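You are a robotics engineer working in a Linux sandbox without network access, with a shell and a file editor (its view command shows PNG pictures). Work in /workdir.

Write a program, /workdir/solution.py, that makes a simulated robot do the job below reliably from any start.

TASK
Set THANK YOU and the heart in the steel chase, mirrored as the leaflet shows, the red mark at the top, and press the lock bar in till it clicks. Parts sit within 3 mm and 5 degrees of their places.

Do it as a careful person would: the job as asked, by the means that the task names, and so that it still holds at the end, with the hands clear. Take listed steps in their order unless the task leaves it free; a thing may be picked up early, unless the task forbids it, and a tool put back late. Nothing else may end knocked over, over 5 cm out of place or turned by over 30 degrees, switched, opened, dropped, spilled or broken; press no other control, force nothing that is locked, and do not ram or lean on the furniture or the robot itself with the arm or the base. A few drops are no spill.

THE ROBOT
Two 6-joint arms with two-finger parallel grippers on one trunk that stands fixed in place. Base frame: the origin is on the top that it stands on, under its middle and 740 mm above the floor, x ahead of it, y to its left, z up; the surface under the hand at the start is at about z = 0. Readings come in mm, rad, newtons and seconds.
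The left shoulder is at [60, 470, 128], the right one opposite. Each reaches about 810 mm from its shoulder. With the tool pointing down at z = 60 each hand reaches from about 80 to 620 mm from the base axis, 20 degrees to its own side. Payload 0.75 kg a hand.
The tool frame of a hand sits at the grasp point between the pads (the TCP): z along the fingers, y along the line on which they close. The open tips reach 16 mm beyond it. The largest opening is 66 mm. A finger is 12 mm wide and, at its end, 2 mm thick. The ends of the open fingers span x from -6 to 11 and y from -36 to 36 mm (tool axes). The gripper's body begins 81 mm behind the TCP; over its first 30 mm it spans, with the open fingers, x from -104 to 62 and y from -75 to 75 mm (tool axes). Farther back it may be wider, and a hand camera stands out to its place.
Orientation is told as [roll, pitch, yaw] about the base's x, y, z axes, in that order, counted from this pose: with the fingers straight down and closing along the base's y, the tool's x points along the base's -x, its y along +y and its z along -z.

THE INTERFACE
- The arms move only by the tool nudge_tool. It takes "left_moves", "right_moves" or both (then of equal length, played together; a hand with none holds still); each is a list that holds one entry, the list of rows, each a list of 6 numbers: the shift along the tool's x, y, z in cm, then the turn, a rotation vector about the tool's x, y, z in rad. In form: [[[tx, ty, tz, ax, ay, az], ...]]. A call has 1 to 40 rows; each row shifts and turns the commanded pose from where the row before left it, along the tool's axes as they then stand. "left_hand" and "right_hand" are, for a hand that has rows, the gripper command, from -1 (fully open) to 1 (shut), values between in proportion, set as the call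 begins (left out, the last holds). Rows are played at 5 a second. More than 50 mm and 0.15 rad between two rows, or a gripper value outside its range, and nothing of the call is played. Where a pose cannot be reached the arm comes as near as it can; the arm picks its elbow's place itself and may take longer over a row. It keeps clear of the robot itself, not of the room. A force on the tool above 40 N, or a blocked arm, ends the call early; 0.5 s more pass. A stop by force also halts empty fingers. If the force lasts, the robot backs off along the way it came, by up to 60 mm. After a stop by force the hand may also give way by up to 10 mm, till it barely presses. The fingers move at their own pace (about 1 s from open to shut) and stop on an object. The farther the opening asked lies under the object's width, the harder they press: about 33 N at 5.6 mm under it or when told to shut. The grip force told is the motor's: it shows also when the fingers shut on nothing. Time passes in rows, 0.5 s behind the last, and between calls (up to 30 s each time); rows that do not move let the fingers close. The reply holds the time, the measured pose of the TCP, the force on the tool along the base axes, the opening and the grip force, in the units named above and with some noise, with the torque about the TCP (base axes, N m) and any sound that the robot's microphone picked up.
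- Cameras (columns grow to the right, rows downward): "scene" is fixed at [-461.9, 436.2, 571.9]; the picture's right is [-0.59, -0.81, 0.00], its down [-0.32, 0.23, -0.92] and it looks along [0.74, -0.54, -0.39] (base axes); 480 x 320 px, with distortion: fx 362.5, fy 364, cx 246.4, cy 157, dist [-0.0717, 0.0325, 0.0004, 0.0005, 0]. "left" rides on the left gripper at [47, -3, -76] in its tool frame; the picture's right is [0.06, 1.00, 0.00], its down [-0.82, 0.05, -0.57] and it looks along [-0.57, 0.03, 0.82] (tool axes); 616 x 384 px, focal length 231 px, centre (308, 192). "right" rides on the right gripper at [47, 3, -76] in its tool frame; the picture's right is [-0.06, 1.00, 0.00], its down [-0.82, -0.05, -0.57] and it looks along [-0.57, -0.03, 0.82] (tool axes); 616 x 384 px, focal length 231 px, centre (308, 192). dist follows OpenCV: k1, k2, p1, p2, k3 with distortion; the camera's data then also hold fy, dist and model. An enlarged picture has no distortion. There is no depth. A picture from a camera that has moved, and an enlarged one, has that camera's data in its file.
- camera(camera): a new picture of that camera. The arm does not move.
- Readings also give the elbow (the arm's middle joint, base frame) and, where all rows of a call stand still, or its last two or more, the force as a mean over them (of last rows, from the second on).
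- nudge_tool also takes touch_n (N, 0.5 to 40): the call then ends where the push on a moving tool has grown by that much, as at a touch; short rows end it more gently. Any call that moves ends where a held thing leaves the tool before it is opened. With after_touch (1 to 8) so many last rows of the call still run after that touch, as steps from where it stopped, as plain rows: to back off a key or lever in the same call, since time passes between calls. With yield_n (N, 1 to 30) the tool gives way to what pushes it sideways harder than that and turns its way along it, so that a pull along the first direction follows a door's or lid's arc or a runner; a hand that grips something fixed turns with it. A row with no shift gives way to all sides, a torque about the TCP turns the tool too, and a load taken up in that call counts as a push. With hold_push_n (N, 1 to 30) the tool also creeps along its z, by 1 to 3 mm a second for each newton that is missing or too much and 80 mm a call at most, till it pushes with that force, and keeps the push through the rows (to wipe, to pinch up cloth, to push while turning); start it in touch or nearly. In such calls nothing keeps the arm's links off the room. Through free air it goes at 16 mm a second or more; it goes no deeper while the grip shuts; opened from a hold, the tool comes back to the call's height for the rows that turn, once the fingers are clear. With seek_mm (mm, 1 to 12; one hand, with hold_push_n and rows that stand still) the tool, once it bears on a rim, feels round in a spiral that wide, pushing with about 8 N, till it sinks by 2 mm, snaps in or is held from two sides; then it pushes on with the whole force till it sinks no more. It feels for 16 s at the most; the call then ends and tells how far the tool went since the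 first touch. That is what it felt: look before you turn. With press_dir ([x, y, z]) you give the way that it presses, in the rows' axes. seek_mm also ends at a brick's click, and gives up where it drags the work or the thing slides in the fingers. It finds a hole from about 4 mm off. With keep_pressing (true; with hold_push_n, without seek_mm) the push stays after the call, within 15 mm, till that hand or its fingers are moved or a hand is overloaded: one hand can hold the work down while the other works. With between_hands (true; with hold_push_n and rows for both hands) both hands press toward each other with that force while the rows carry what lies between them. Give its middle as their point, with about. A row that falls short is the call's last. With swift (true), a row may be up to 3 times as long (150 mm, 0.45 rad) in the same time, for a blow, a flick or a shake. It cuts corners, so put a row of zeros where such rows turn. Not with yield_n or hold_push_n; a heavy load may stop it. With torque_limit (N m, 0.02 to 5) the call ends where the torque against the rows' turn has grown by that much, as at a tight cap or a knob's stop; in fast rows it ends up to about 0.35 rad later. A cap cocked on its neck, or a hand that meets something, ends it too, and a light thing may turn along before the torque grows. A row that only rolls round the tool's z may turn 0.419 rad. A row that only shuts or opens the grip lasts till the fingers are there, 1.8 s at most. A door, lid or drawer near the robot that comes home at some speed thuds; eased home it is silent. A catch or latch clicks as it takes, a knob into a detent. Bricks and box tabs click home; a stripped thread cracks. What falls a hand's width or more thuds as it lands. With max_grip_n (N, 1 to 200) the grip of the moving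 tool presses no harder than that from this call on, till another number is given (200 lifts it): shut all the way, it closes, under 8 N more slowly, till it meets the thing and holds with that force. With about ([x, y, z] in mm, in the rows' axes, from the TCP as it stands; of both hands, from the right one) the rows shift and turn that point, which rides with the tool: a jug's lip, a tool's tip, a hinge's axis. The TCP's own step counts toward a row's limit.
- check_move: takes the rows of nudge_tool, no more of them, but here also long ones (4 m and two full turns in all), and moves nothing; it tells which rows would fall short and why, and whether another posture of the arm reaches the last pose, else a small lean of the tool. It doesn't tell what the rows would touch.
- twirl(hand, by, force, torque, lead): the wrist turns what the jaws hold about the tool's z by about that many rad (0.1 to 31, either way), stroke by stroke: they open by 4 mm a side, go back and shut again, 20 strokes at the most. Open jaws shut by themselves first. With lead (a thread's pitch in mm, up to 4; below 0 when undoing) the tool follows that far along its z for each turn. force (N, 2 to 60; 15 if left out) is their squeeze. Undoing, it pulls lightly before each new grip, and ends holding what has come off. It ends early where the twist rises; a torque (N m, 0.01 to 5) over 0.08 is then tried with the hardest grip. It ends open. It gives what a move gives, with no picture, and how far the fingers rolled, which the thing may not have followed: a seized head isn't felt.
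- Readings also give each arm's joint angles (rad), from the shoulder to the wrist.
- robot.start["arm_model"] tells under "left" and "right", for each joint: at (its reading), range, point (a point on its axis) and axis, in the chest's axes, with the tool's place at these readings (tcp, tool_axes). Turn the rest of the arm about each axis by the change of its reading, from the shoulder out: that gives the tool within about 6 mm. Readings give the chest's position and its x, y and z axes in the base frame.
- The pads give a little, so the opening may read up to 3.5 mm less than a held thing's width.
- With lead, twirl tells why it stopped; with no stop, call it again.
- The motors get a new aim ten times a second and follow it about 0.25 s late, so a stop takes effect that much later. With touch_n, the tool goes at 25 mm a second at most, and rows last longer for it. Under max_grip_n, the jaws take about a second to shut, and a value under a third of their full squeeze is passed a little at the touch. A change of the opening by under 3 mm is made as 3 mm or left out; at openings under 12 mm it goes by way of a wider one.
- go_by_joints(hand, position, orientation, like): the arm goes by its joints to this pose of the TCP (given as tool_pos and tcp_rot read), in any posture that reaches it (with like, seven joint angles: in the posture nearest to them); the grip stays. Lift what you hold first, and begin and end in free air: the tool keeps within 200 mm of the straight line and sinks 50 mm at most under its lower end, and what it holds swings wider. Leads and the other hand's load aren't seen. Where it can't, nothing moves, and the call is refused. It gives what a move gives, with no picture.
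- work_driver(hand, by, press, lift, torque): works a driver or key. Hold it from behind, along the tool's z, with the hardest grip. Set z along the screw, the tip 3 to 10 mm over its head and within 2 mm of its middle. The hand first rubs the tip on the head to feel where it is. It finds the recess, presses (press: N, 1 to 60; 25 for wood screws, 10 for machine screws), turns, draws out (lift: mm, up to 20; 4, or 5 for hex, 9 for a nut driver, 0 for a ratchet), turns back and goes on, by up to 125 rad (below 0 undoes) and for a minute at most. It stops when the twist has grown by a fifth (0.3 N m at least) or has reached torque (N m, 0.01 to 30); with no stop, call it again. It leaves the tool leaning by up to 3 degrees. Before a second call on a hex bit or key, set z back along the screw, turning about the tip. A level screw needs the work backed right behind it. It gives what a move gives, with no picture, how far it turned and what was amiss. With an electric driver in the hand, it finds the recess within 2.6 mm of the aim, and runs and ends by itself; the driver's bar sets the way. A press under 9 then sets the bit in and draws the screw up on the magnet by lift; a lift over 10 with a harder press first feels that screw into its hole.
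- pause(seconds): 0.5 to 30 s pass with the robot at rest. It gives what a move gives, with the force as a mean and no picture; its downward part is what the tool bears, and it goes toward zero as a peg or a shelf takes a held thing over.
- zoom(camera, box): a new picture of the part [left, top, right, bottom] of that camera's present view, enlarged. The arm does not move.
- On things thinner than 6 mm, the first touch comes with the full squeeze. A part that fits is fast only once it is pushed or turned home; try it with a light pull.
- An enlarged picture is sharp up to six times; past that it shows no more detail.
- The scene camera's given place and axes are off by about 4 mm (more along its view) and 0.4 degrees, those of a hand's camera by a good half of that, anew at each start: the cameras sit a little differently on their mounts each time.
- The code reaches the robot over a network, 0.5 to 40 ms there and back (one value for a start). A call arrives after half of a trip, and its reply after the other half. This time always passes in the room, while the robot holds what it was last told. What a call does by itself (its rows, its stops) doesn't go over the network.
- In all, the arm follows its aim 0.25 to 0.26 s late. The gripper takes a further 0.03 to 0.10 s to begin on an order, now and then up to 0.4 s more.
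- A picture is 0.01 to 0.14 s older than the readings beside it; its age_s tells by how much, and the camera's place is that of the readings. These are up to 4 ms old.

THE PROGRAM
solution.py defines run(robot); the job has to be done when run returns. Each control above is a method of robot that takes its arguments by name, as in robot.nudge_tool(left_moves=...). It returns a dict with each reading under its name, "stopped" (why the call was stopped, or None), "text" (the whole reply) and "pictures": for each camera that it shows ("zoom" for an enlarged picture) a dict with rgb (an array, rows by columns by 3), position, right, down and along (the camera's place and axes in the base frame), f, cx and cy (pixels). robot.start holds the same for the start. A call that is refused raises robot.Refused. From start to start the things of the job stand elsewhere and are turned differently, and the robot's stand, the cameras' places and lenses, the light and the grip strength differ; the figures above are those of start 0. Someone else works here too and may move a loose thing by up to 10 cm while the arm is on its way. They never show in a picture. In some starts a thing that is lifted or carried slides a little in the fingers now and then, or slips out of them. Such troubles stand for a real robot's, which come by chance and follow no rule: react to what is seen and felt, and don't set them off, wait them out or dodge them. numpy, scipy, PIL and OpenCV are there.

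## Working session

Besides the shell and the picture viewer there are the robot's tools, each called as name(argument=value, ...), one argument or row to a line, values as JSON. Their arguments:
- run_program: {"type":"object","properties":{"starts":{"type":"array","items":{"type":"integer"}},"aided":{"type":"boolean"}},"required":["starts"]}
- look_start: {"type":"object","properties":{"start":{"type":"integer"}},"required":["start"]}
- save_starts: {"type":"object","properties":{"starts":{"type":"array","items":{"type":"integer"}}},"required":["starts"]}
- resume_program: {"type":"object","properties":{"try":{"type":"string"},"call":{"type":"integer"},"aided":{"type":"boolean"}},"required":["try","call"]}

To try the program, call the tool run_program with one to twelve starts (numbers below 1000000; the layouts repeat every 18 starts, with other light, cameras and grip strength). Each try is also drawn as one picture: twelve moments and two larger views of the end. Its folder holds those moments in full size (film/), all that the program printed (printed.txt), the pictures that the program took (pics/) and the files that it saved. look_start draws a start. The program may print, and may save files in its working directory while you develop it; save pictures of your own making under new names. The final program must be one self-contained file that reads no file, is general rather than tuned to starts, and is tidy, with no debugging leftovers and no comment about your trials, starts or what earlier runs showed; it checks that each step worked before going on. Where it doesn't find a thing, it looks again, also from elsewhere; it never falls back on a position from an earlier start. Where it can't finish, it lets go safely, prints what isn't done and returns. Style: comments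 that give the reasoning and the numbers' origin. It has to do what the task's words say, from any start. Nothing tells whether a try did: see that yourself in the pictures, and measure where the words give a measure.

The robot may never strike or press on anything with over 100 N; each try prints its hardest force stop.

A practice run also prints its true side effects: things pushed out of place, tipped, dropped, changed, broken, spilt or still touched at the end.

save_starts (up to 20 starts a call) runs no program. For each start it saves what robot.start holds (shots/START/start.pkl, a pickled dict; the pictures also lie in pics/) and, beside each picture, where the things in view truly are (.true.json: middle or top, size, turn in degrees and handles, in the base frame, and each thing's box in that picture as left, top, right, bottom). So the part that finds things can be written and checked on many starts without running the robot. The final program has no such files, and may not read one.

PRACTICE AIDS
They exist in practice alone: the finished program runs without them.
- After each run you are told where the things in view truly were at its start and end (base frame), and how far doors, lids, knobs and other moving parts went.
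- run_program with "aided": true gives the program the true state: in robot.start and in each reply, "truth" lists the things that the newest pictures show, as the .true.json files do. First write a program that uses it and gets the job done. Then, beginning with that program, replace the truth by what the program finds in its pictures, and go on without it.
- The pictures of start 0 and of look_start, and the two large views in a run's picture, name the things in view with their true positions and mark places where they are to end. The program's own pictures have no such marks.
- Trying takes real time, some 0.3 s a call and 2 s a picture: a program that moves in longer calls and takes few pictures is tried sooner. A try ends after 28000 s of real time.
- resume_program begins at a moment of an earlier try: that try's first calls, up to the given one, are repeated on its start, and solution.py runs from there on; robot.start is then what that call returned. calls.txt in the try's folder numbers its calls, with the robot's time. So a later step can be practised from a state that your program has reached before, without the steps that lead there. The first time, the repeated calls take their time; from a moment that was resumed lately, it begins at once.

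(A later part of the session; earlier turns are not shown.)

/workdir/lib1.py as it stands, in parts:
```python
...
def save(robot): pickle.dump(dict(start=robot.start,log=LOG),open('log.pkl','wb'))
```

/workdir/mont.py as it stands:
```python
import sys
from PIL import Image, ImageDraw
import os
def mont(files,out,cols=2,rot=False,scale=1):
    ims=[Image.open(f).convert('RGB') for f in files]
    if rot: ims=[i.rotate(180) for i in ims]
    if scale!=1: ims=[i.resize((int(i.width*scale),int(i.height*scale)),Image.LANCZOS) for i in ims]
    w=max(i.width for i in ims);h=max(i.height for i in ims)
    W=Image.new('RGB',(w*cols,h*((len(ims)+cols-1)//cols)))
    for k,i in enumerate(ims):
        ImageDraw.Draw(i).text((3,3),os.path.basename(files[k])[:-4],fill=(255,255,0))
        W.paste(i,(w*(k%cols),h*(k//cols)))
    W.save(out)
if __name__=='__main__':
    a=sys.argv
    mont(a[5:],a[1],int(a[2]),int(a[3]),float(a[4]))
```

View /tmp/grp_1.png

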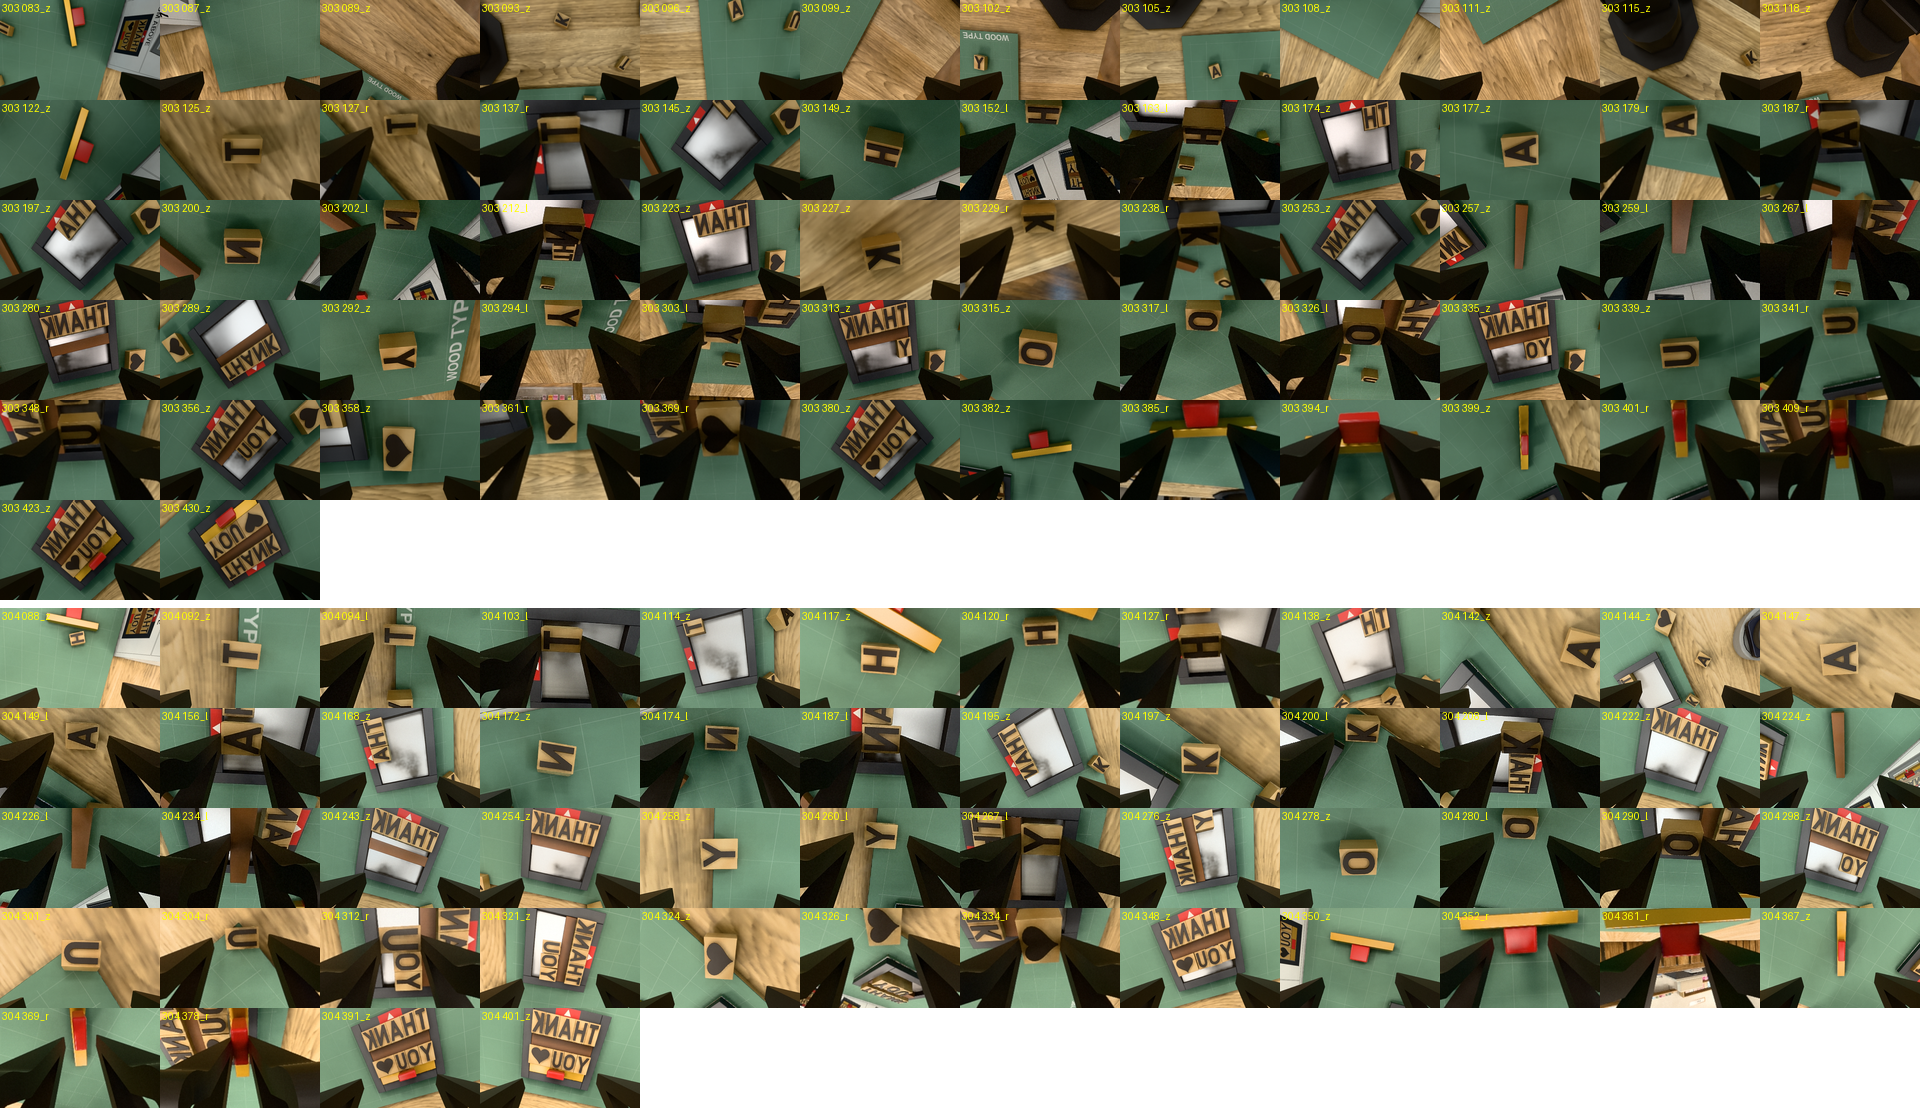

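View /tmp/grp_2.png

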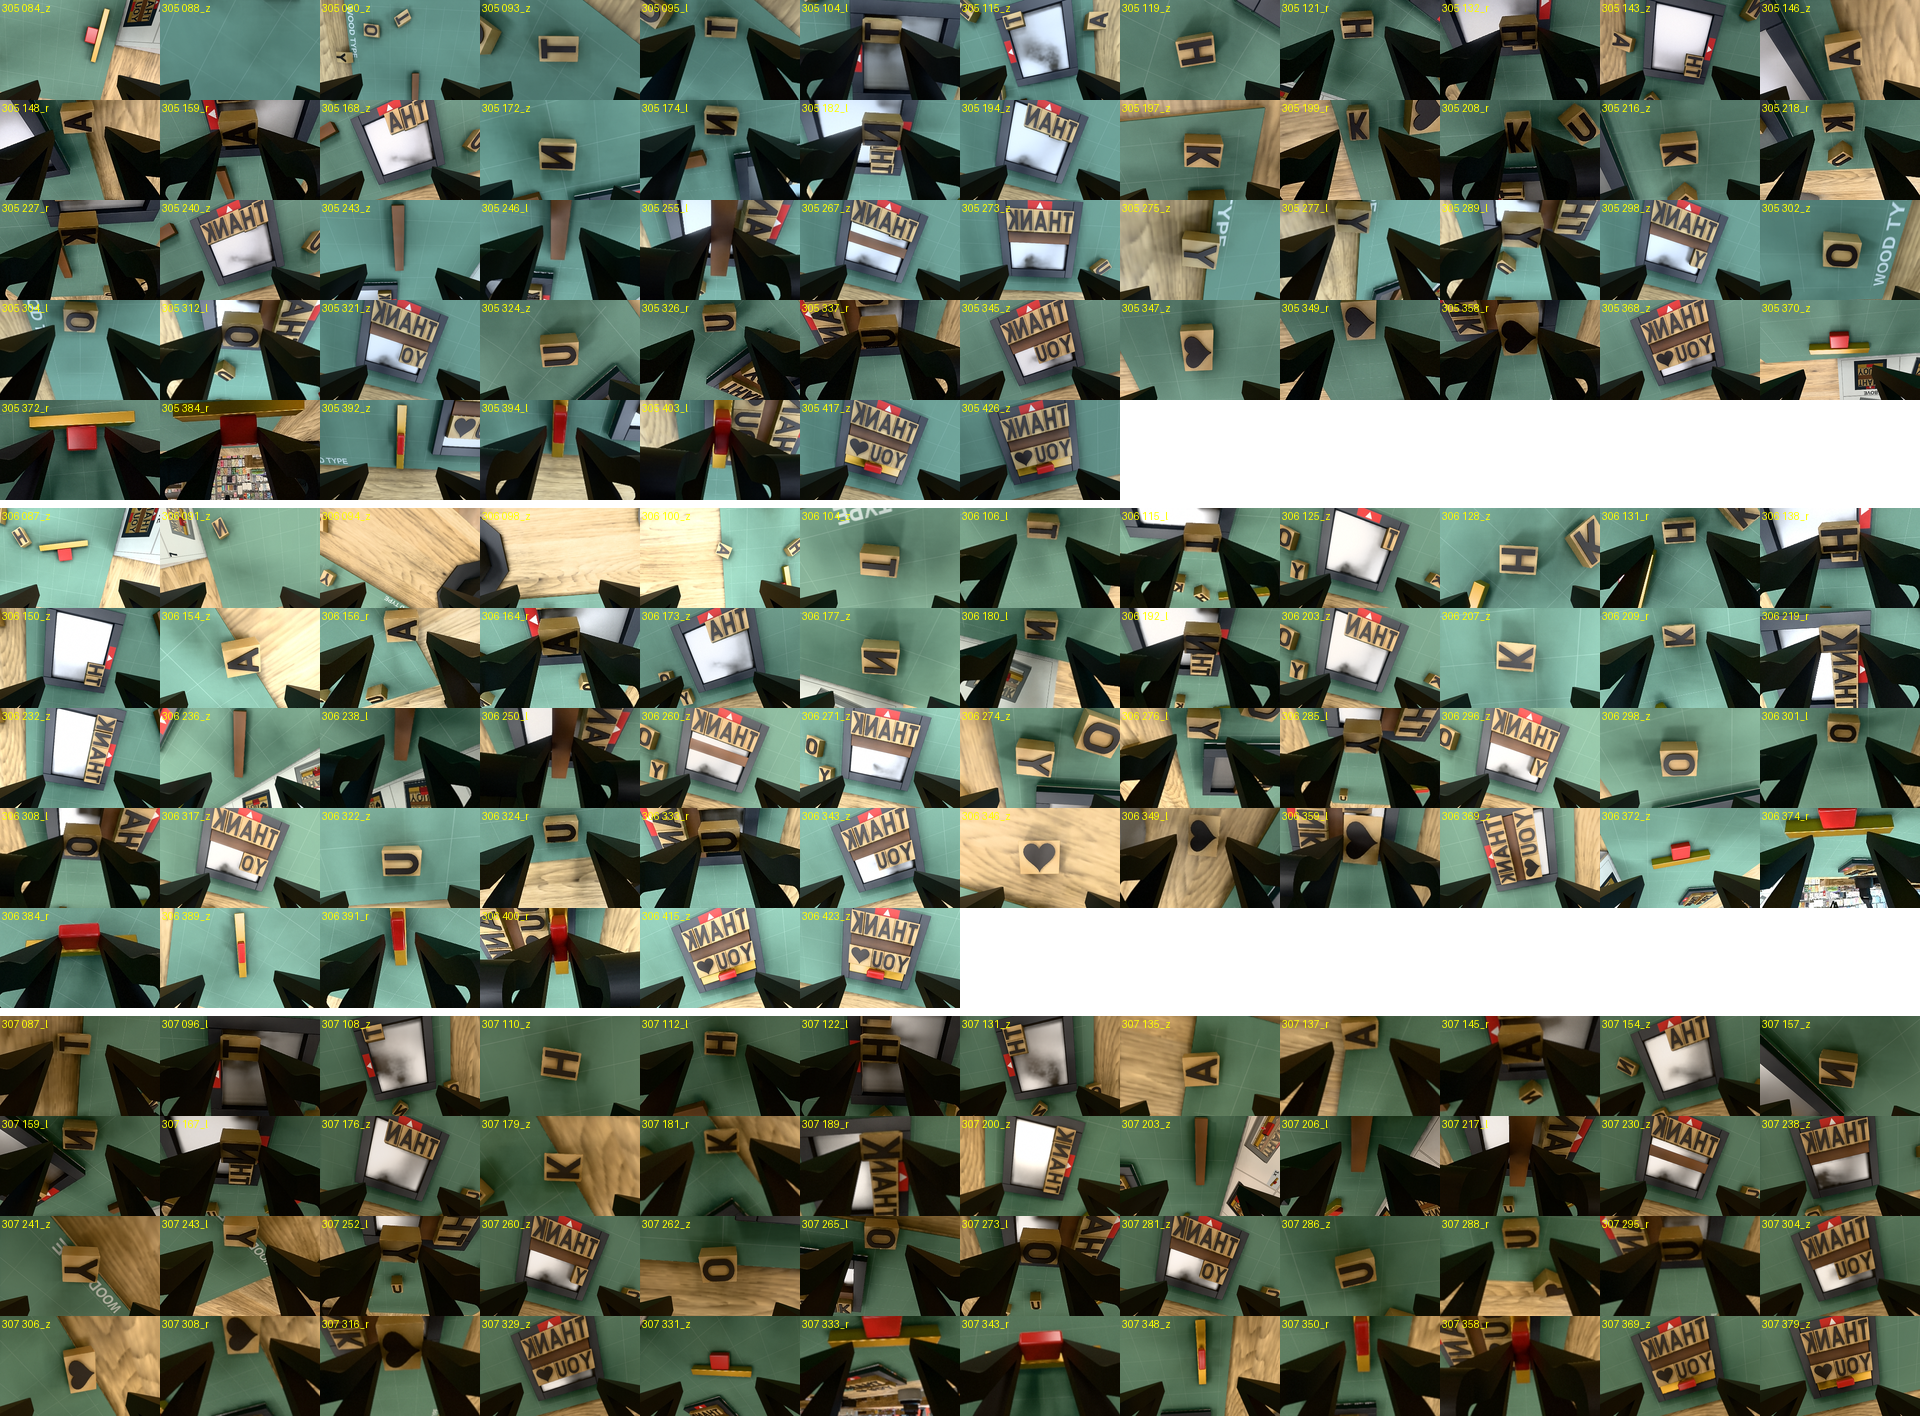

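View /tmp/grp_3.png

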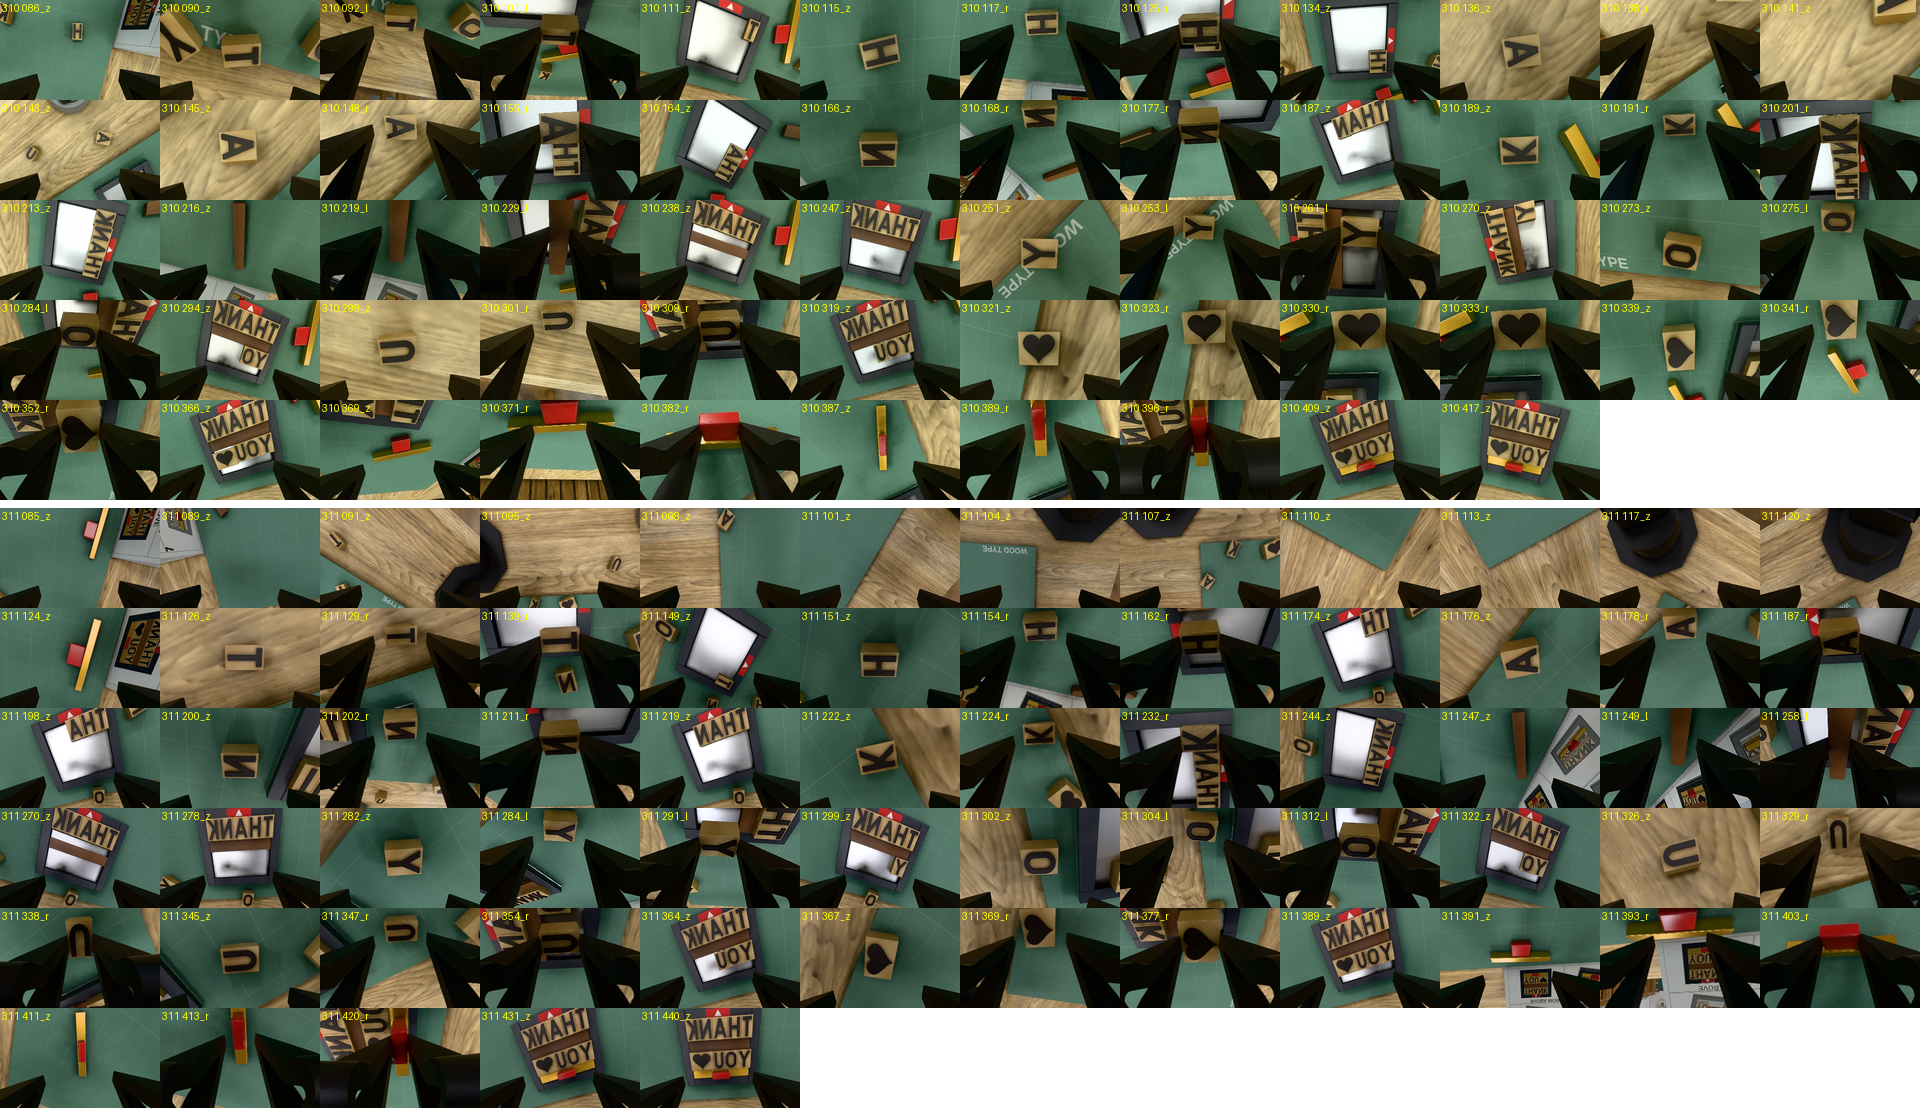

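run_program(
  starts=[312,313,314,315,316,317,1012,5013,77014,123456,654321,999999],
  aided=false,
)

```text
start 312: the program ran to its end; ended at 831 s after 334 calls; force stops 0; side effects: none; picture: runs/041_start312/film.png
truly, at the start (base frame, mm): letter h block middle [482.0, -155.0, 21.0], turned -151.0 degrees; letter a block middle [192.0, -156.0, 21.0], turned 19.0 degrees; letter n block middle [450.0, 49.0, 21.0], turned -151.0 degrees; letter k block middle [218.0, 180.0, 21.0], turned 113.0 degrees; letter y block middle [237.0, 350.0, 21.0], turned -46.0 degrees; letter o block middle [110.0, -7.0, 12.0], turned -172.0 degrees; letter u block middle [282.0, -84.0, 21.0], turned -6.0 degrees; heart block middle [221.0, -257.0, 21.0], turned 9.0 degrees; spacer bar middle [447.0, 198.0, 16.0], turned 51.0 degrees; lock bar middle [427.0, -60.0, 16.0], turned -163.0 degrees; steel chase middle [285.0, 50.0, 18.0], turned -90.0 degrees; wood type board middle [360.0, 50.0, 5.0], turned -90.0 degrees; wood type leaflet middle [637.0, 50.0, 133.0], turned -90.0 degrees
truly, at the end (base frame, mm): letter t block middle [319.0, 2.0, 27.0], turned -90.0 degrees; letter h block middle [319.0, 23.0, 27.0], turned -90.0 degrees; letter a block middle [319.0, 46.0, 27.0], turned -90.0 degrees; letter n block middle [319.0, 70.0, 27.0], turned 90.0 degrees; letter k block middle [319.0, 92.0, 27.0], turned -90.0 degrees; letter y block middle [269.0, 5.0, 27.0], turned -90.0 degrees; letter o block middle [269.0, 29.0, 27.0], turned -90.0 degrees; letter u block middle [269.0, 51.0, 27.0], turned -90.0 degrees; heart block middle [269.0, 82.0, 27.0], turned -90.0 degrees; spacer bar middle [294.0, 48.0, 22.0], turned -90.0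 degrees; lock bar middle [244.0, 49.0, 34.0], turned 90.0 degrees; squishy toy middle [300.0, -691.0, 186.0]; coin dish middle [450.0, -710.0, 167.0], turned 0.0 degrees; steel chase middle [286.0, 49.0, 18.0], turned -90.0 degrees; wood type board middle [360.0, 50.0, 5.0], turned -90.0 degrees
The type is set and the lock bar has clicked.

start 313: the program ran to its end; ended at 1047 s after 420 calls; force stops 0; side effects: none; picture: runs/041_start313/film.png
truly, at the start (base frame, mm): letter t block middle [314.0, 322.0, 21.0], turned 123.0 degrees; letter h block middle [467.0, -72.0, 21.0], turned -128.0 degrees; letter a block middle [291.0, -247.0, 21.0], turned -14.0 degrees; letter n block middle [349.0, 116.0, 21.0], turned 146.0 degrees; letter o block middle [266.0, 141.0, 21.0], turned -84.0 degrees; letter u block middle [203.0, -294.0, 21.0], turned 143.0 degrees; heart block middle [249.0, -378.0, 21.0], turned -98.0 degrees; spacer bar middle [458.0, 43.0, 16.0], turned -4.0 degrees; lock bar middle [407.0, -134.0, 16.0], turned -17.0 degrees; steel chase middle [285.0, 0.0, 18.0], turned -90.0 degrees; wood type board middle [360.0, 0.0, 5.0], turned -90.0 degrees; wood type leaflet middle [637.0, 0.0, 133.0], turned -90.0 degrees
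truly, at the end (base frame, mm): letter t block middle [319.0, -47.0, 27.0], turned -90.0 degrees; letter h block middle [319.0, -26.0, 27.0], turned -90.0 degrees; letter a block middle [319.0, -3.0, 27.0], turned -90.0 degrees; letter n block middle [319.0, 21.0, 27.0], turned 90.0 degrees; letter k block middle [319.0, 44.0, 27.0], turned -90.0 degrees; letter y block middle [269.0, -45.0, 27.0], turned -90.0 degrees; letter o block middle [269.0, -21.0, 27.0], turned -90.0 degrees; letter u block middle [269.0, 1.0, 27.0], turned -90.0 degrees; heart block middle [269.0, 32.0, 27.0], turned -90.0 degrees; spacer bar middle [294.0, -2.0, 22.0], turned -90.0 degrees; lock bar middle [244.0, -1.0, 34.0], turned 90.0 degrees; squishy toy middle [300.0, -741.0, 186.0]; coin dish middle [450.0, -760.0, 167.0], turned 0.0 degrees; steel chase middle [286.0, -1.0, 18.0], turned -90.0 degrees
The type is set and the lock bar has clicked.

start 314: the program ran to its end; ended at 877 s after 355 calls; force stops 0; side effects: none; picture: runs/041_start314/film.png
truly, at the start (base frame, mm): letter t block middle [246.0, 266.0, 21.0], turned 63.0 degrees; letter h block middle [330.0, -211.0, 21.0], turned -143.0 degrees; letter a block middle [263.0, -205.0, 21.0], turned 112.0 degrees; letter n block middle [448.0, -192.0, 21.0], turned -24.0 degrees; letter k block middle [110.0, -223.0, 12.0], turned -92.0 degrees; letter y block middle [198.0, 216.0, 21.0], turned -178.0 degrees; letter o block middle [109.0, -24.0, 12.0], turned 19.0 degrees; letter u block middle [229.0, -413.0, 21.0], turned -13.0 degrees; heart block middle [118.0, -120.0, 12.0], turned -120.0 degrees; spacer bar middle [458.0, 53.0, 16.0], turned -159.0 degrees; lock bar middle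 [447.0, -98.0, 16.0], turned 111.0 degrees; wood type board middle [360.0, -50.0, 5.0], turned -90.0 degrees; steel chase middle [285.0, -50.0, 18.0], turned -90.0 degrees; wood type leaflet middle [637.0, -50.0, 133.0], turned -90.0 degrees; squishy toy middle [300.0, -791.0, 186.0]; coin dish middle [450.0, -810.0, 167.0], turned 0.0 degrees
truly, at the end (base frame, mm): letter t block middle [319.0, -97.0, 27.0], turned -90.0 degrees; letter h block middle [319.0, -76.0, 27.0], turned -90.0 degrees; letter a block middle [319.0, -53.0, 27.0], turned -90.0 degrees; letter n block middle [319.0, -28.0, 27.0], turned 90.0 degrees; letter k block middle [319.0, -6.0, 27.0], turned -90.0 degrees; letter y block middle [269.0, -94.0, 27.0], turned -90.0 degrees; letter o block middle [269.0, -70.0, 27.0], turned -90.0 degrees; letter u block middle [269.0, -48.0, 27.0], turned -90.0 degrees; heart block middle [269.0, -17.0, 27.0], turned -90.0 degrees; spacer bar middle [294.0, -51.0, 22.0], turned 90.0 degrees; lock bar middle [244.0, -50.0, 34.0], turned 90.0 degrees; squishy toy middle [300.0, -791.0, 186.0]; steel chase middle [285.0, -50.0, 18.0], turned -90.0 degrees; wood type board middle [360.0, -50.0, 5.0], turned -90.0 degrees; coin dish middle [450.0, -810.0, 167.0], turned 0.0 degrees
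The type is set and the lock bar has clicked.

start 315: the program ran to its end; ended at 1058 s after 417 calls; force stops 0; side effects: none; picture: runs/041_start315/film.png
truly, at the start (base frame, mm): letter t block middle [156.0, 215.0, 10.0], turned 149.0 degrees; letter h block middle [448.0, -23.0, 21.0], turned 29.0 degrees; letter a block middle [219.0, -261.0, 21.0], turned -49.0 degrees; letter n block middle [491.0, -148.0, 21.0], turned -123.0 degrees; letter k block middle [203.0, -378.0, 21.0], turned 107.0 degrees; letter y block middle [284.0, 273.0, 21.0], turned -33.0 degrees; letter o block middle [190.0, 109.0, 21.0], turned 104.0 degrees; letter u block middle [125.0, -292.0, 12.0], turned -119.0 degrees; heart block middle [174.0, -147.0, 19.0], turned -36.0 degrees; spacer bar middle [393.0, 96.0, 16.0], turned -132.0 degrees; lock bar middle [432.0, -237.0, 16.0], turned 35.0 degrees; steel chase middle [285.0, -50.0, 18.0], turned -90.0 degrees; wood type board middle [360.0, -50.0, 5.0], turned -90.0 degrees; wood type leaflet middle [637.0, -50.0, 133.0], turned -90.0 degrees
truly, at the end (base frame, mm): letter t block middle [319.0, -97.0, 27.0], turned -90.0 degrees; letter h block middle [319.0, -76.0, 27.0], turned -90.0 degrees; letter a block middle [319.0, -53.0, 27.0], turned -90.0 degrees; letter n block middle [319.0, -29.0, 27.0], turned -90.0 degrees; letter k block middle [319.0, -7.0, 27.0], turned -90.0 degrees; letter y block middle [269.0, -94.0, 27.0], turned -90.0 degrees; letter o block middle [269.0, -71.0, 27.0], turned 90.0 degrees; letter u block middle [269.0, -49.0, 27.0], turned -90.0 degrees; heart block middle [269.0, -17.0, 27.0], turned -90.0 degrees; spacer bar middle [294.0, -50.0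, 22.0], turned -90.0 degrees; lock bar middle [244.0, -51.0, 34.0], turned 90.0 degrees; squishy toy middle [300.0, -791.0, 186.0]; steel chase middle [285.0, -51.0, 18.0], turned -90.0 degrees; wood type board middle [360.0, -50.0, 5.0], turned -90.0 degrees; coin dish middle [450.0, -810.0, 167.0], turned 0.0 degrees
The type is set and the lock bar has clicked.

start 316: the program ran to its end; ended at 878 s after 360 calls; force stops 0; side effects: none; picture: runs/041_start316/film.png
truly, at the start (base frame, mm): letter t block middle [294.0, 238.0, 21.0], turned -119.0 degrees; letter h block middle [462.0, 14.0, 21.0], turned -31.0 degrees; letter a block middle [259.0, -215.0, 21.0], turned 37.0 degrees; letter n block middle [426.0, 111.0, 21.0], turned 67.0 degrees; letter k block middle [164.0, -45.0, 16.0], turned 119.0 degrees; letter y block middle [319.0, 297.0, 21.0], turned -144.0 degrees; letter o block middle [270.0, 176.0, 21.0], turned 10.0 degrees; letter u block middle [322.0, -285.0, 21.0], turned -46.0 degrees; heart block middle [175.0, -153.0, 20.0], turned 157.0 degrees; spacer bar middle [436.0, 217.0, 16.0], turned 167.0 degrees; lock bar middle [445.0, -206.0, 16.0], turned -177.0 degrees; steel chase middle [285.0, 0.0, 18.0], turned -90.0 degrees; wood type board middle [360.0, 0.0, 5.0], turned -90.0 degrees; wood type leaflet middle [637.0, 0.0, 133.0], turned -90.0 degrees
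truly, at the end (base frame, mm): letter t block middle [319.0, -48.0, 27.0], turned -90.0 degrees; letter h block middle [319.0, -27.0, 27.0], turned -90.0 degrees; letter a block middle [319.0, -4.0, 27.0], turned -90.0 degrees; letter n block middle [319.0, 20.0, 27.0], turned -90.0 degrees; letter k block middle [319.0, 43.0, 27.0], turned -90.0 degrees; letter y block middle [269.0, -45.0, 27.0], turned -90.0 degrees; letter o block middle [269.0, -21.0, 27.0], turned -90.0 degrees; letter u block middle [269.0, 1.0, 27.0], turned -90.0 degrees; heart block middle [269.0, 32.0, 27.0], turned -90.0 degrees; spacer bar middle [294.0, -2.0, 22.0], turned 90.0 degrees; lock bar middle [244.0, -1.0, 34.0], turned 90.0 degrees; squishy toy middle [300.0, -741.0, 186.0]; coin dish middle [450.0, -760.0, 167.0], turned 0.0 degrees; steel chase middle [286.0, -1.0, 18.0], turned -90.0 degrees
The type is set and the lock bar has clicked.

start 317: the program ran to its end; ended at 874 s after 351 calls; force stops 0; side effects: none; picture: runs/041_start317/film.png
truly, at the start (base frame, mm): letter t block middle [196.0, 279.0, 21.0], turned 165.0 degrees; letter h block middle [448.0, -32.0, 21.0], turned 160.0 degrees; letter a block middle [95.0, 27.0, 12.0], turned 90.0 degrees; letter n block middle [429.0, 137.0, 21.0], turned -96.0 degrees; letter k block middle [186.0, -43.0, 21.0], turned -14.0 degrees; letter y block middle [143.0, 180.0, 12.0], turned 129.0 degrees; letter o block middle [285.0, 168.0, 21.0], turned 94.0 degrees; letter u block middle [195.0, -309.0, 21.0], turned -151.0 degrees; heart block middle [260.0, -235.0, 21.0], turned 157.0 degrees; spacer bar middle [372.0, 210.0, 16.0], turned 149.0 degrees; lock bar middle [478.0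, -134.0, 16.0], turned -105.0 degrees; wood type board middle [360.0, 50.0, 5.0], turned -90.0 degrees; steel chase middle [285.0, 50.0, 18.0], turned -90.0 degrees; wood type leaflet middle [637.0, 50.0, 133.0], turned -90.0 degrees
truly, at the end (base frame, mm): letter t block middle [319.0, 3.0, 27.0], turned -90.0 degrees; letter h block middle [319.0, 23.0, 27.0], turned -90.0 degrees; letter a block middle [319.0, 47.0, 27.0], turned -90.0 degrees; letter n block middle [319.0, 71.0, 27.0], turned 90.0 degrees; letter k block middle [319.0, 93.0, 27.0], turned -90.0 degrees; letter y block middle [269.0, 5.0, 27.0], turned -90.0 degrees; letter o block middle [269.0, 29.0, 27.0], turned 90.0 degrees; letter u block middle [269.0, 51.0, 27.0], turned -90.0 degrees; heart block middle [269.0, 83.0, 27.0], turned -90.0 degrees; spacer bar middle [294.0, 49.0, 22.0], turned 90.0 degrees; lock bar middle [244.0, 49.0, 34.0], turned -90.0 degrees; squishy toy middle [300.0, -691.0, 186.0]; coin dish middle [450.0, -710.0, 167.0], turned 0.0 degrees; steel chase middle [286.0, 49.0, 18.0], turned -90.0 degrees; wood type board middle [360.0, 50.0, 5.0], turned -90.0 degrees
The type is set and the lock bar has clicked.

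start 1012: the program ran to its end; ended at 914 s after 363 calls; force stops 0; side effects: none; picture: runs/041_start1012/film.png
truly, at the start (base frame, mm): letter t block middle [190.0, 260.0, 21.0], turned -159.0 degrees; letter h block middle [448.0, -196.0, 21.0], turned 9.0 degrees; letter a block middle [115.0, -48.0, 12.0], turned -41.0 degrees; letter n block middle [442.0, -44.0, 21.0], turned -107.0 degrees; letter k block middle [293.0, -192.0, 21.0], turned -16.0 degrees; letter y block middle [187.0, 313.0, 21.0], turned 137.0 degrees; letter o block middle [216.0, 190.0, 21.0], turned 175.0 degrees; heart block middle [168.0, -315.0, 18.0], turned -165.0 degrees; spacer bar middle [433.0, 90.0, 16.0], turned 18.0 degrees; lock bar middle [337.0, -116.0, 16.0], turned -160.0 degrees; steel chase middle [285.0, 0.0, 18.0], turned -90.0 degrees; wood type board middle [360.0, 0.0, 5.0], turned -90.0 degrees; wood type leaflet middle [637.0, 0.0, 133.0], turned -90.0 degrees
truly, at the end (base frame, mm): letter t block middle [319.0, -47.0, 27.0], turned -90.0 degrees; letter h block middle [319.0, -26.0, 27.0], turned -90.0 degrees; letter a block middle [319.0, -2.0, 27.0], turned -90.0 degrees; letter n block middle [319.0, 22.0, 27.0], turned -90.0 degrees; letter k block middle [319.0, 44.0, 27.0], turned -90.0 degrees; letter y block middle [269.0, -44.0, 27.0], turned -90.0 degrees; letter o block middle [269.0, -20.0, 27.0], turned 90.0 degrees; letter u block middle [269.0, 2.0, 27.0], turned -90.0 degrees; heart block middle [269.0, 34.0, 27.0], turned -90.0 degrees; spacer bar middle [294.0, 0.0, 22.0], turned -90.0 degrees; lock bar middle [244.0, 0.0, 34.0], turned 90.0 degrees; squishy toy middle [300.0, -741.0, 186.0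]; coin dish middle [450.0, -760.0, 167.0], turned 0.0 degrees; steel chase middle [285.0, 0.0, 18.0], turned -90.0 degrees
The type is set and the lock bar has clicked.

start 5013: the program ran to its end; ended at 1054 s after 405 calls; force stops 0; side effects: none; picture: runs/041_start5013/film.png
truly, at the start (base frame, mm): letter t block middle [156.0, 215.0, 10.0], turned 149.0 degrees; letter h block middle [448.0, -23.0, 21.0], turned 29.0 degrees; letter a block middle [219.0, -261.0, 21.0], turned -49.0 degrees; letter n block middle [491.0, -148.0, 21.0], turned -123.0 degrees; letter k block middle [203.0, -378.0, 21.0], turned 107.0 degrees; letter y block middle [284.0, 273.0, 21.0], turned -33.0 degrees; letter o block middle [190.0, 109.0, 21.0], turned 104.0 degrees; letter u block middle [125.0, -292.0, 12.0], turned -119.0 degrees; heart block middle [174.0, -147.0, 19.0], turned -36.0 degrees; spacer bar middle [393.0, 96.0, 16.0], turned -132.0 degrees; lock bar middle [432.0, -237.0, 16.0], turned 35.0 degrees; steel chase middle [285.0, -50.0, 18.0], turned -90.0 degrees; wood type board middle [360.0, -50.0, 5.0], turned -90.0 degrees
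truly, at the end (base frame, mm): letter t block middle [319.0, -97.0, 27.0], turned -90.0 degrees; letter h block middle [319.0, -76.0, 27.0], turned -90.0 degrees; letter a block middle [319.0, -52.0, 27.0], turned -90.0 degrees; letter n block middle [319.0, -28.0, 27.0], turned -90.0 degrees; letter k block middle [319.0, -6.0, 27.0], turned -90.0 degrees; letter y block middle [269.0, -94.0, 27.0], turned -90.0 degrees; letter o block middle [269.0, -70.0, 27.0], turned 90.0 degrees; letter u block middle [269.0, -48.0, 27.0], turned -90.0 degrees; heart block middle [269.0, -16.0, 27.0], turned -90.0 degrees; spacer bar middle [294.0, -51.0, 22.0], turned -90.0 degrees; lock bar middle [244.0, -50.0, 34.0], turned 90.0 degrees; squishy toy middle [300.0, -791.0, 186.0]; steel chase middle [285.0, -50.0, 18.0], turned -90.0 degrees; wood type board middle [360.0, -50.0, 5.0], turned -90.0 degrees; coin dish middle [450.0, -810.0, 167.0], turned 0.0 degrees
The type is set and the lock bar has clicked.

start 77014: the program ran to its end; ended at 845 s after 331 calls; force stops 0; side effects: none; picture: runs/041_start77014/film.png
truly, at the start (base frame, mm): letter t block middle [294.0, 238.0, 21.0], turned -119.0 degrees; letter h block middle [462.0, 14.0, 21.0], turned -31.0 degrees; letter a block middle [259.0, -215.0, 21.0], turned 37.0 degrees; letter n block middle [426.0, 111.0, 21.0], turned 67.0 degrees; letter k block middle [164.0, -45.0, 16.0], turned 119.0 degrees; letter y block middle [319.0, 297.0, 21.0], turned -144.0 degrees; letter o block middle [270.0, 176.0, 21.0], turned 10.0 degrees; letter u block middle [322.0, -285.0, 21.0], turned -46.0 degrees; heart block middle [175.0, -153.0, 20.0], turned 157.0 degrees;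 spacer bar middle [436.0, 217.0, 16.0], turned 167.0 degrees; lock bar middle [445.0, -206.0, 16.0], turned -177.0 degrees; steel chase middle [285.0, 0.0, 18.0], turned -90.0 degrees; wood type board middle [360.0, 0.0, 5.0], turned -90.0 degrees; wood type leaflet middle [637.0, 0.0, 133.0], turned -90.0 degrees
truly, at the end (base frame, mm): letter t block middle [319.0, -48.0, 27.0], turned -90.0 degrees; letter h block middle [319.0, -27.0, 27.0], turned -90.0 degrees; letter a block middle [319.0, -4.0, 27.0], turned -90.0 degrees; letter n block middle [319.0, 21.0, 27.0], turned -90.0 degrees; letter k block middle [319.0, 43.0, 27.0], turned -90.0 degrees; letter y block middle [269.0, -45.0, 27.0], turned -90.0 degrees; letter o block middle [269.0, -21.0, 27.0], turned 90.0 degrees; letter u block middle [269.0, 1.0, 27.0], turned -90.0 degrees; heart block middle [269.0, 33.0, 27.0], turned -90.0 degrees; spacer bar middle [294.0, -1.0, 22.0], turned 90.0 degrees; lock bar middle [244.0, -1.0, 34.0], turned 90.0 degrees; squishy toy middle [300.0, -741.0, 186.0]; coin dish middle [450.0, -760.0, 167.0], turned 0.0 degrees; steel chase middle [286.0, -1.0, 18.0], turned -90.0 degrees
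The type is set and the lock bar has clicked.

start 123456: the program ran to its end; ended at 939 s after 362 calls; force stops 0; side effects: none; picture: runs/041_start123456/film.png
truly, at the start (base frame, mm): letter t block middle [269.0, 186.0, 21.0], turned 74.0 degrees; letter h block middle [425.0, 148.0, 21.0], turned 122.0 degrees; letter a block middle [159.0, 102.0, 15.0], turned 41.0 degrees; letter n block middle [411.0, -41.0, 21.0], turned 115.0 degrees; letter k block middle [200.0, -188.0, 21.0], turned 148.0 degrees; letter y block middle [135.0, 223.0, 12.0], turned 51.0 degrees; letter o block middle [171.0, 298.0, 18.0], turned -46.0 degrees; letter u block middle [316.0, -341.0, 21.0], turned -169.0 degrees; heart block middle [167.0, -20.0, 18.0], turned -126.0 degrees; spacer bar middle [476.0, 77.0, 16.0], turned 97.0 degrees; lock bar middle [429.0, -185.0, 16.0], turned -25.0 degrees; steel chase middle [285.0, 0.0, 18.0], turned -90.0 degrees; wood type board middle [360.0, 0.0, 5.0], turned -90.0 degrees; wood type leaflet middle [637.0, 0.0, 133.0], turned -90.0 degrees
truly, at the end (base frame, mm): letter t block middle [319.0, -47.0, 27.0], turned -90.0 degrees; letter h block middle [319.0, -27.0, 27.0], turned -90.0 degrees; letter a block middle [319.0, -3.0, 27.0], turned -90.0 degrees; letter n block middle [319.0, 21.0, 27.0], turned 90.0 degrees; letter k block middle [319.0, 44.0, 27.0], turned -90.0 degrees; letter y block middle [269.0, -45.0, 27.0], turned -90.0 degrees; letter o block middle [269.0, -21.0, 27.0], turned 90.0 degrees; letter u block middle [269.0, 2.0, 27.0], turned -90.0 degrees; heart block middle [269.0, 33.0, 27.0], turned -90.0 degrees; spacer bar middle [294.0, 0.0, 22.0], turned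 90.0 degrees; lock bar middle [244.0, -1.0, 34.0], turned 90.0 degrees; squishy toy middle [300.0, -741.0, 186.0]; coin dish middle [450.0, -760.0, 167.0], turned 0.0 degrees; steel chase middle [285.0, -1.0, 18.0], turned -90.0 degrees
The type is set and the lock bar has clicked.

start 654321: the program ran to its end; ended at 1112 s after 425 calls; force stops 0; side effects: none; picture: runs/041_start654321/film.png
truly, at the start (base frame, mm): letter t block middle [154.0, 220.0, 10.0], turned 45.0 degrees; letter h block middle [493.0, -2.0, 21.0], turned -174.0 degrees; letter a block middle [185.0, -332.0, 21.0], turned 88.0 degrees; letter n block middle [455.0, 55.0, 21.0], turned 156.0 degrees; letter k block middle [137.0, 142.0, 12.0], turned 120.0 degrees; letter y block middle [284.0, 232.0, 21.0], turned 91.0 degrees; letter o block middle [191.0, 88.0, 21.0], turned 172.0 degrees; letter u block middle [103.0, 14.0, 12.0], turned 93.0 degrees; heart block middle [118.0, -229.0, 12.0], turned 159.0 degrees; spacer bar middle [414.0, 215.0, 16.0], turned -179.0 degrees; lock bar middle [495.0, -161.0, 16.0], turned 127.0 degrees; steel chase middle [285.0, 0.0, 18.0], turned -90.0 degrees; wood type board middle [360.0, 0.0, 5.0], turned -90.0 degrees; wood type leaflet middle [637.0, 0.0, 133.0], turned -90.0 degrees
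truly, at the end (base frame, mm): letter t block middle [319.0, -47.0, 27.0], turned -90.0 degrees; letter h block middle [319.0, -26.0, 27.0], turned -90.0 degrees; letter a block middle [319.0, -3.0, 27.0], turned -90.0 degrees; letter n block middle [319.0, 21.0, 27.0], turned 90.0 degrees; letter k block middle [319.0, 43.0, 27.0], turned -90.0 degrees; letter y block middle [269.0, -44.0, 27.0], turned -90.0 degrees; letter o block middle [269.0, -20.0, 27.0], turned 90.0 degrees; letter u block middle [269.0, 2.0, 27.0], turned -90.0 degrees; heart block middle [269.0, 33.0, 27.0], turned -90.0 degrees; spacer bar middle [294.0, -1.0, 22.0], turned 90.0 degrees; lock bar middle [244.0, 0.0, 34.0], turned -90.0 degrees; squishy toy middle [300.0, -741.0, 186.0]; coin dish middle [450.0, -760.0, 167.0], turned 0.0 degrees; steel chase middle [285.0, 0.0, 18.0], turned -90.0 degrees
The type is set and the lock bar has clicked.

start 999999: the program ran to its end; ended at 1056 s after 422 calls; force stops 0; side effects: none; picture: runs/041_start999999/film.png
truly, at the start (base frame, mm): letter t block middle [156.0, 215.0, 10.0], turned 149.0 degrees; letter h block middle [448.0, -23.0, 21.0], turned 29.0 degrees; letter a block middle [219.0, -261.0, 21.0], turned -49.0 degrees; letter n block middle [491.0, -148.0, 21.0], turned -123.0 degrees; letter k block middle [203.0, -378.0, 21.0], turned 107.0 degrees; letter y block middle [284.0, 273.0, 21.0], turned -33.0 degrees; letter o block middle [190.0, 109.0, 21.0], turned 104.0 degrees; heart block middle [174.0, -147.0, 19.0], turned -36.0 degrees; spacer bar middle [393.0, 96.0, 16.0], turned -132.0 degrees; lock bar middle [432.0, -237.0, 16.0], turned 35.0 degrees; steel chase middle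 [285.0, -50.0, 18.0], turned -90.0 degrees; wood type board middle [360.0, -50.0, 5.0], turned -90.0 degrees; wood type leaflet middle [637.0, -50.0, 133.0], turned -90.0 degrees
truly, at the end (base frame, mm): letter t block middle [319.0, -96.0, 27.0], turned -90.0 degrees; letter h block middle [319.0, -76.0, 27.0], turned -90.0 degrees; letter a block middle [319.0, -52.0, 27.0], turned -90.0 degrees; letter n block middle [319.0, -28.0, 27.0], turned -90.0 degrees; letter k block middle [319.0, -6.0, 27.0], turned -90.0 degrees; letter y block middle [269.0, -94.0, 27.0], turned -90.0 degrees; letter o block middle [269.0, -70.0, 27.0], turned 90.0 degrees; letter u block middle [269.0, -48.0, 27.0], turned -90.0 degrees; heart block middle [269.0, -17.0, 27.0], turned -90.0 degrees; spacer bar middle [294.0, -50.0, 22.0], turned -90.0 degrees; lock bar middle [244.0, -50.0, 34.0], turned 90.0 degrees; squishy toy middle [300.0, -791.0, 186.0]; steel chase middle [286.0, -50.0, 18.0], turned -90.0 degrees; wood type board middle [360.0, -50.0, 5.0], turned -90.0 degrees; coin dish middle [450.0, -810.0, 167.0], turned 0.0 degrees
The type is set and the lock bar has clicked.
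```

```bash
cd /workdir && cmp solution.py final_v2.py && cmp solution.py runs/041_start312/solution.py && S="312 313 314 315 316 317 1012 5013 77014 123456 654321 999999"; f=""; for s in $S; do d=runs/041_start$s; echo "== $s: calls $(wc -l < $d/calls.txt) gbj $(grep -c go_by_joints $d/calls.txt) pics $(ls $d/pics/*.png | wc -l)"; l=$(ls $d/pics/*.png | tail -1); cp $l /tmp/end_$s.png; f="$f /tmp/end_$s.png"; done; python3 mont.py /tmp/ends041.png 4 0 0.6 $f
python3 - <<'E'
import glob,os
from PIL import Image, ImageDraw
def strip(s):
    fs=sorted(glob.glob(f'runs/041_start{s}/pics/*.png'))
    fs=[f for f in fs if 'scene' not in f][28:]
    w,h=160,100
    cols=12
    W=Image.new('RGB',(w*cols,h*((len(fs)+cols-1)//cols)+8),(255,255,255))
    for k,f in enumerate(fs):
        i=Image.open(f).convert('RGB')
        if 'zoom' not in f:
            i=i.crop((148,90,468,290))
        i=i.resize((w,h),Image.LANCZOS)
        ImageDraw.Draw(i).text((2,2),f'{s} '+os.path.basename(f)[:5],fill=(255,255,0))
        W.paste(i,(w*(k%cols),h*(k//cols)))
    return W
for n,g in enumerate([(312,313,314),(315,316,317),(1012,5013,77014),(123456,654321,999999)]):
    ims=[strip(s) for s in g]
    W=Image.new('RGB',(1920,sum(i.height for i in ims)))
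    y=0
    for i in ims: W.paste(i,(0,y)); y+=i.height
    W.save(f'/tmp/grp_{n}.png')
E
```

```text
== 312: calls 334 gbj 3 pics 80
== 313: calls 420 gbj 3 pics 92
== 314: calls 354 gbj 3 pics 82
== 315: calls 416 gbj 3 pics 103
== 316: calls 360 gbj 3 pics 81
== 317: calls 351 gbj 3 pics 81
== 1012: calls 363 gbj 3 pics 84
== 5013: calls 405 gbj 3 pics 99
== 77014: calls 331 gbj 3 pics 79
== 123456: calls 362 gbj 3 pics 85
== 654321: calls 425 gbj 3 pics 105
== 999999: calls 422 gbj 3 pics 98
```

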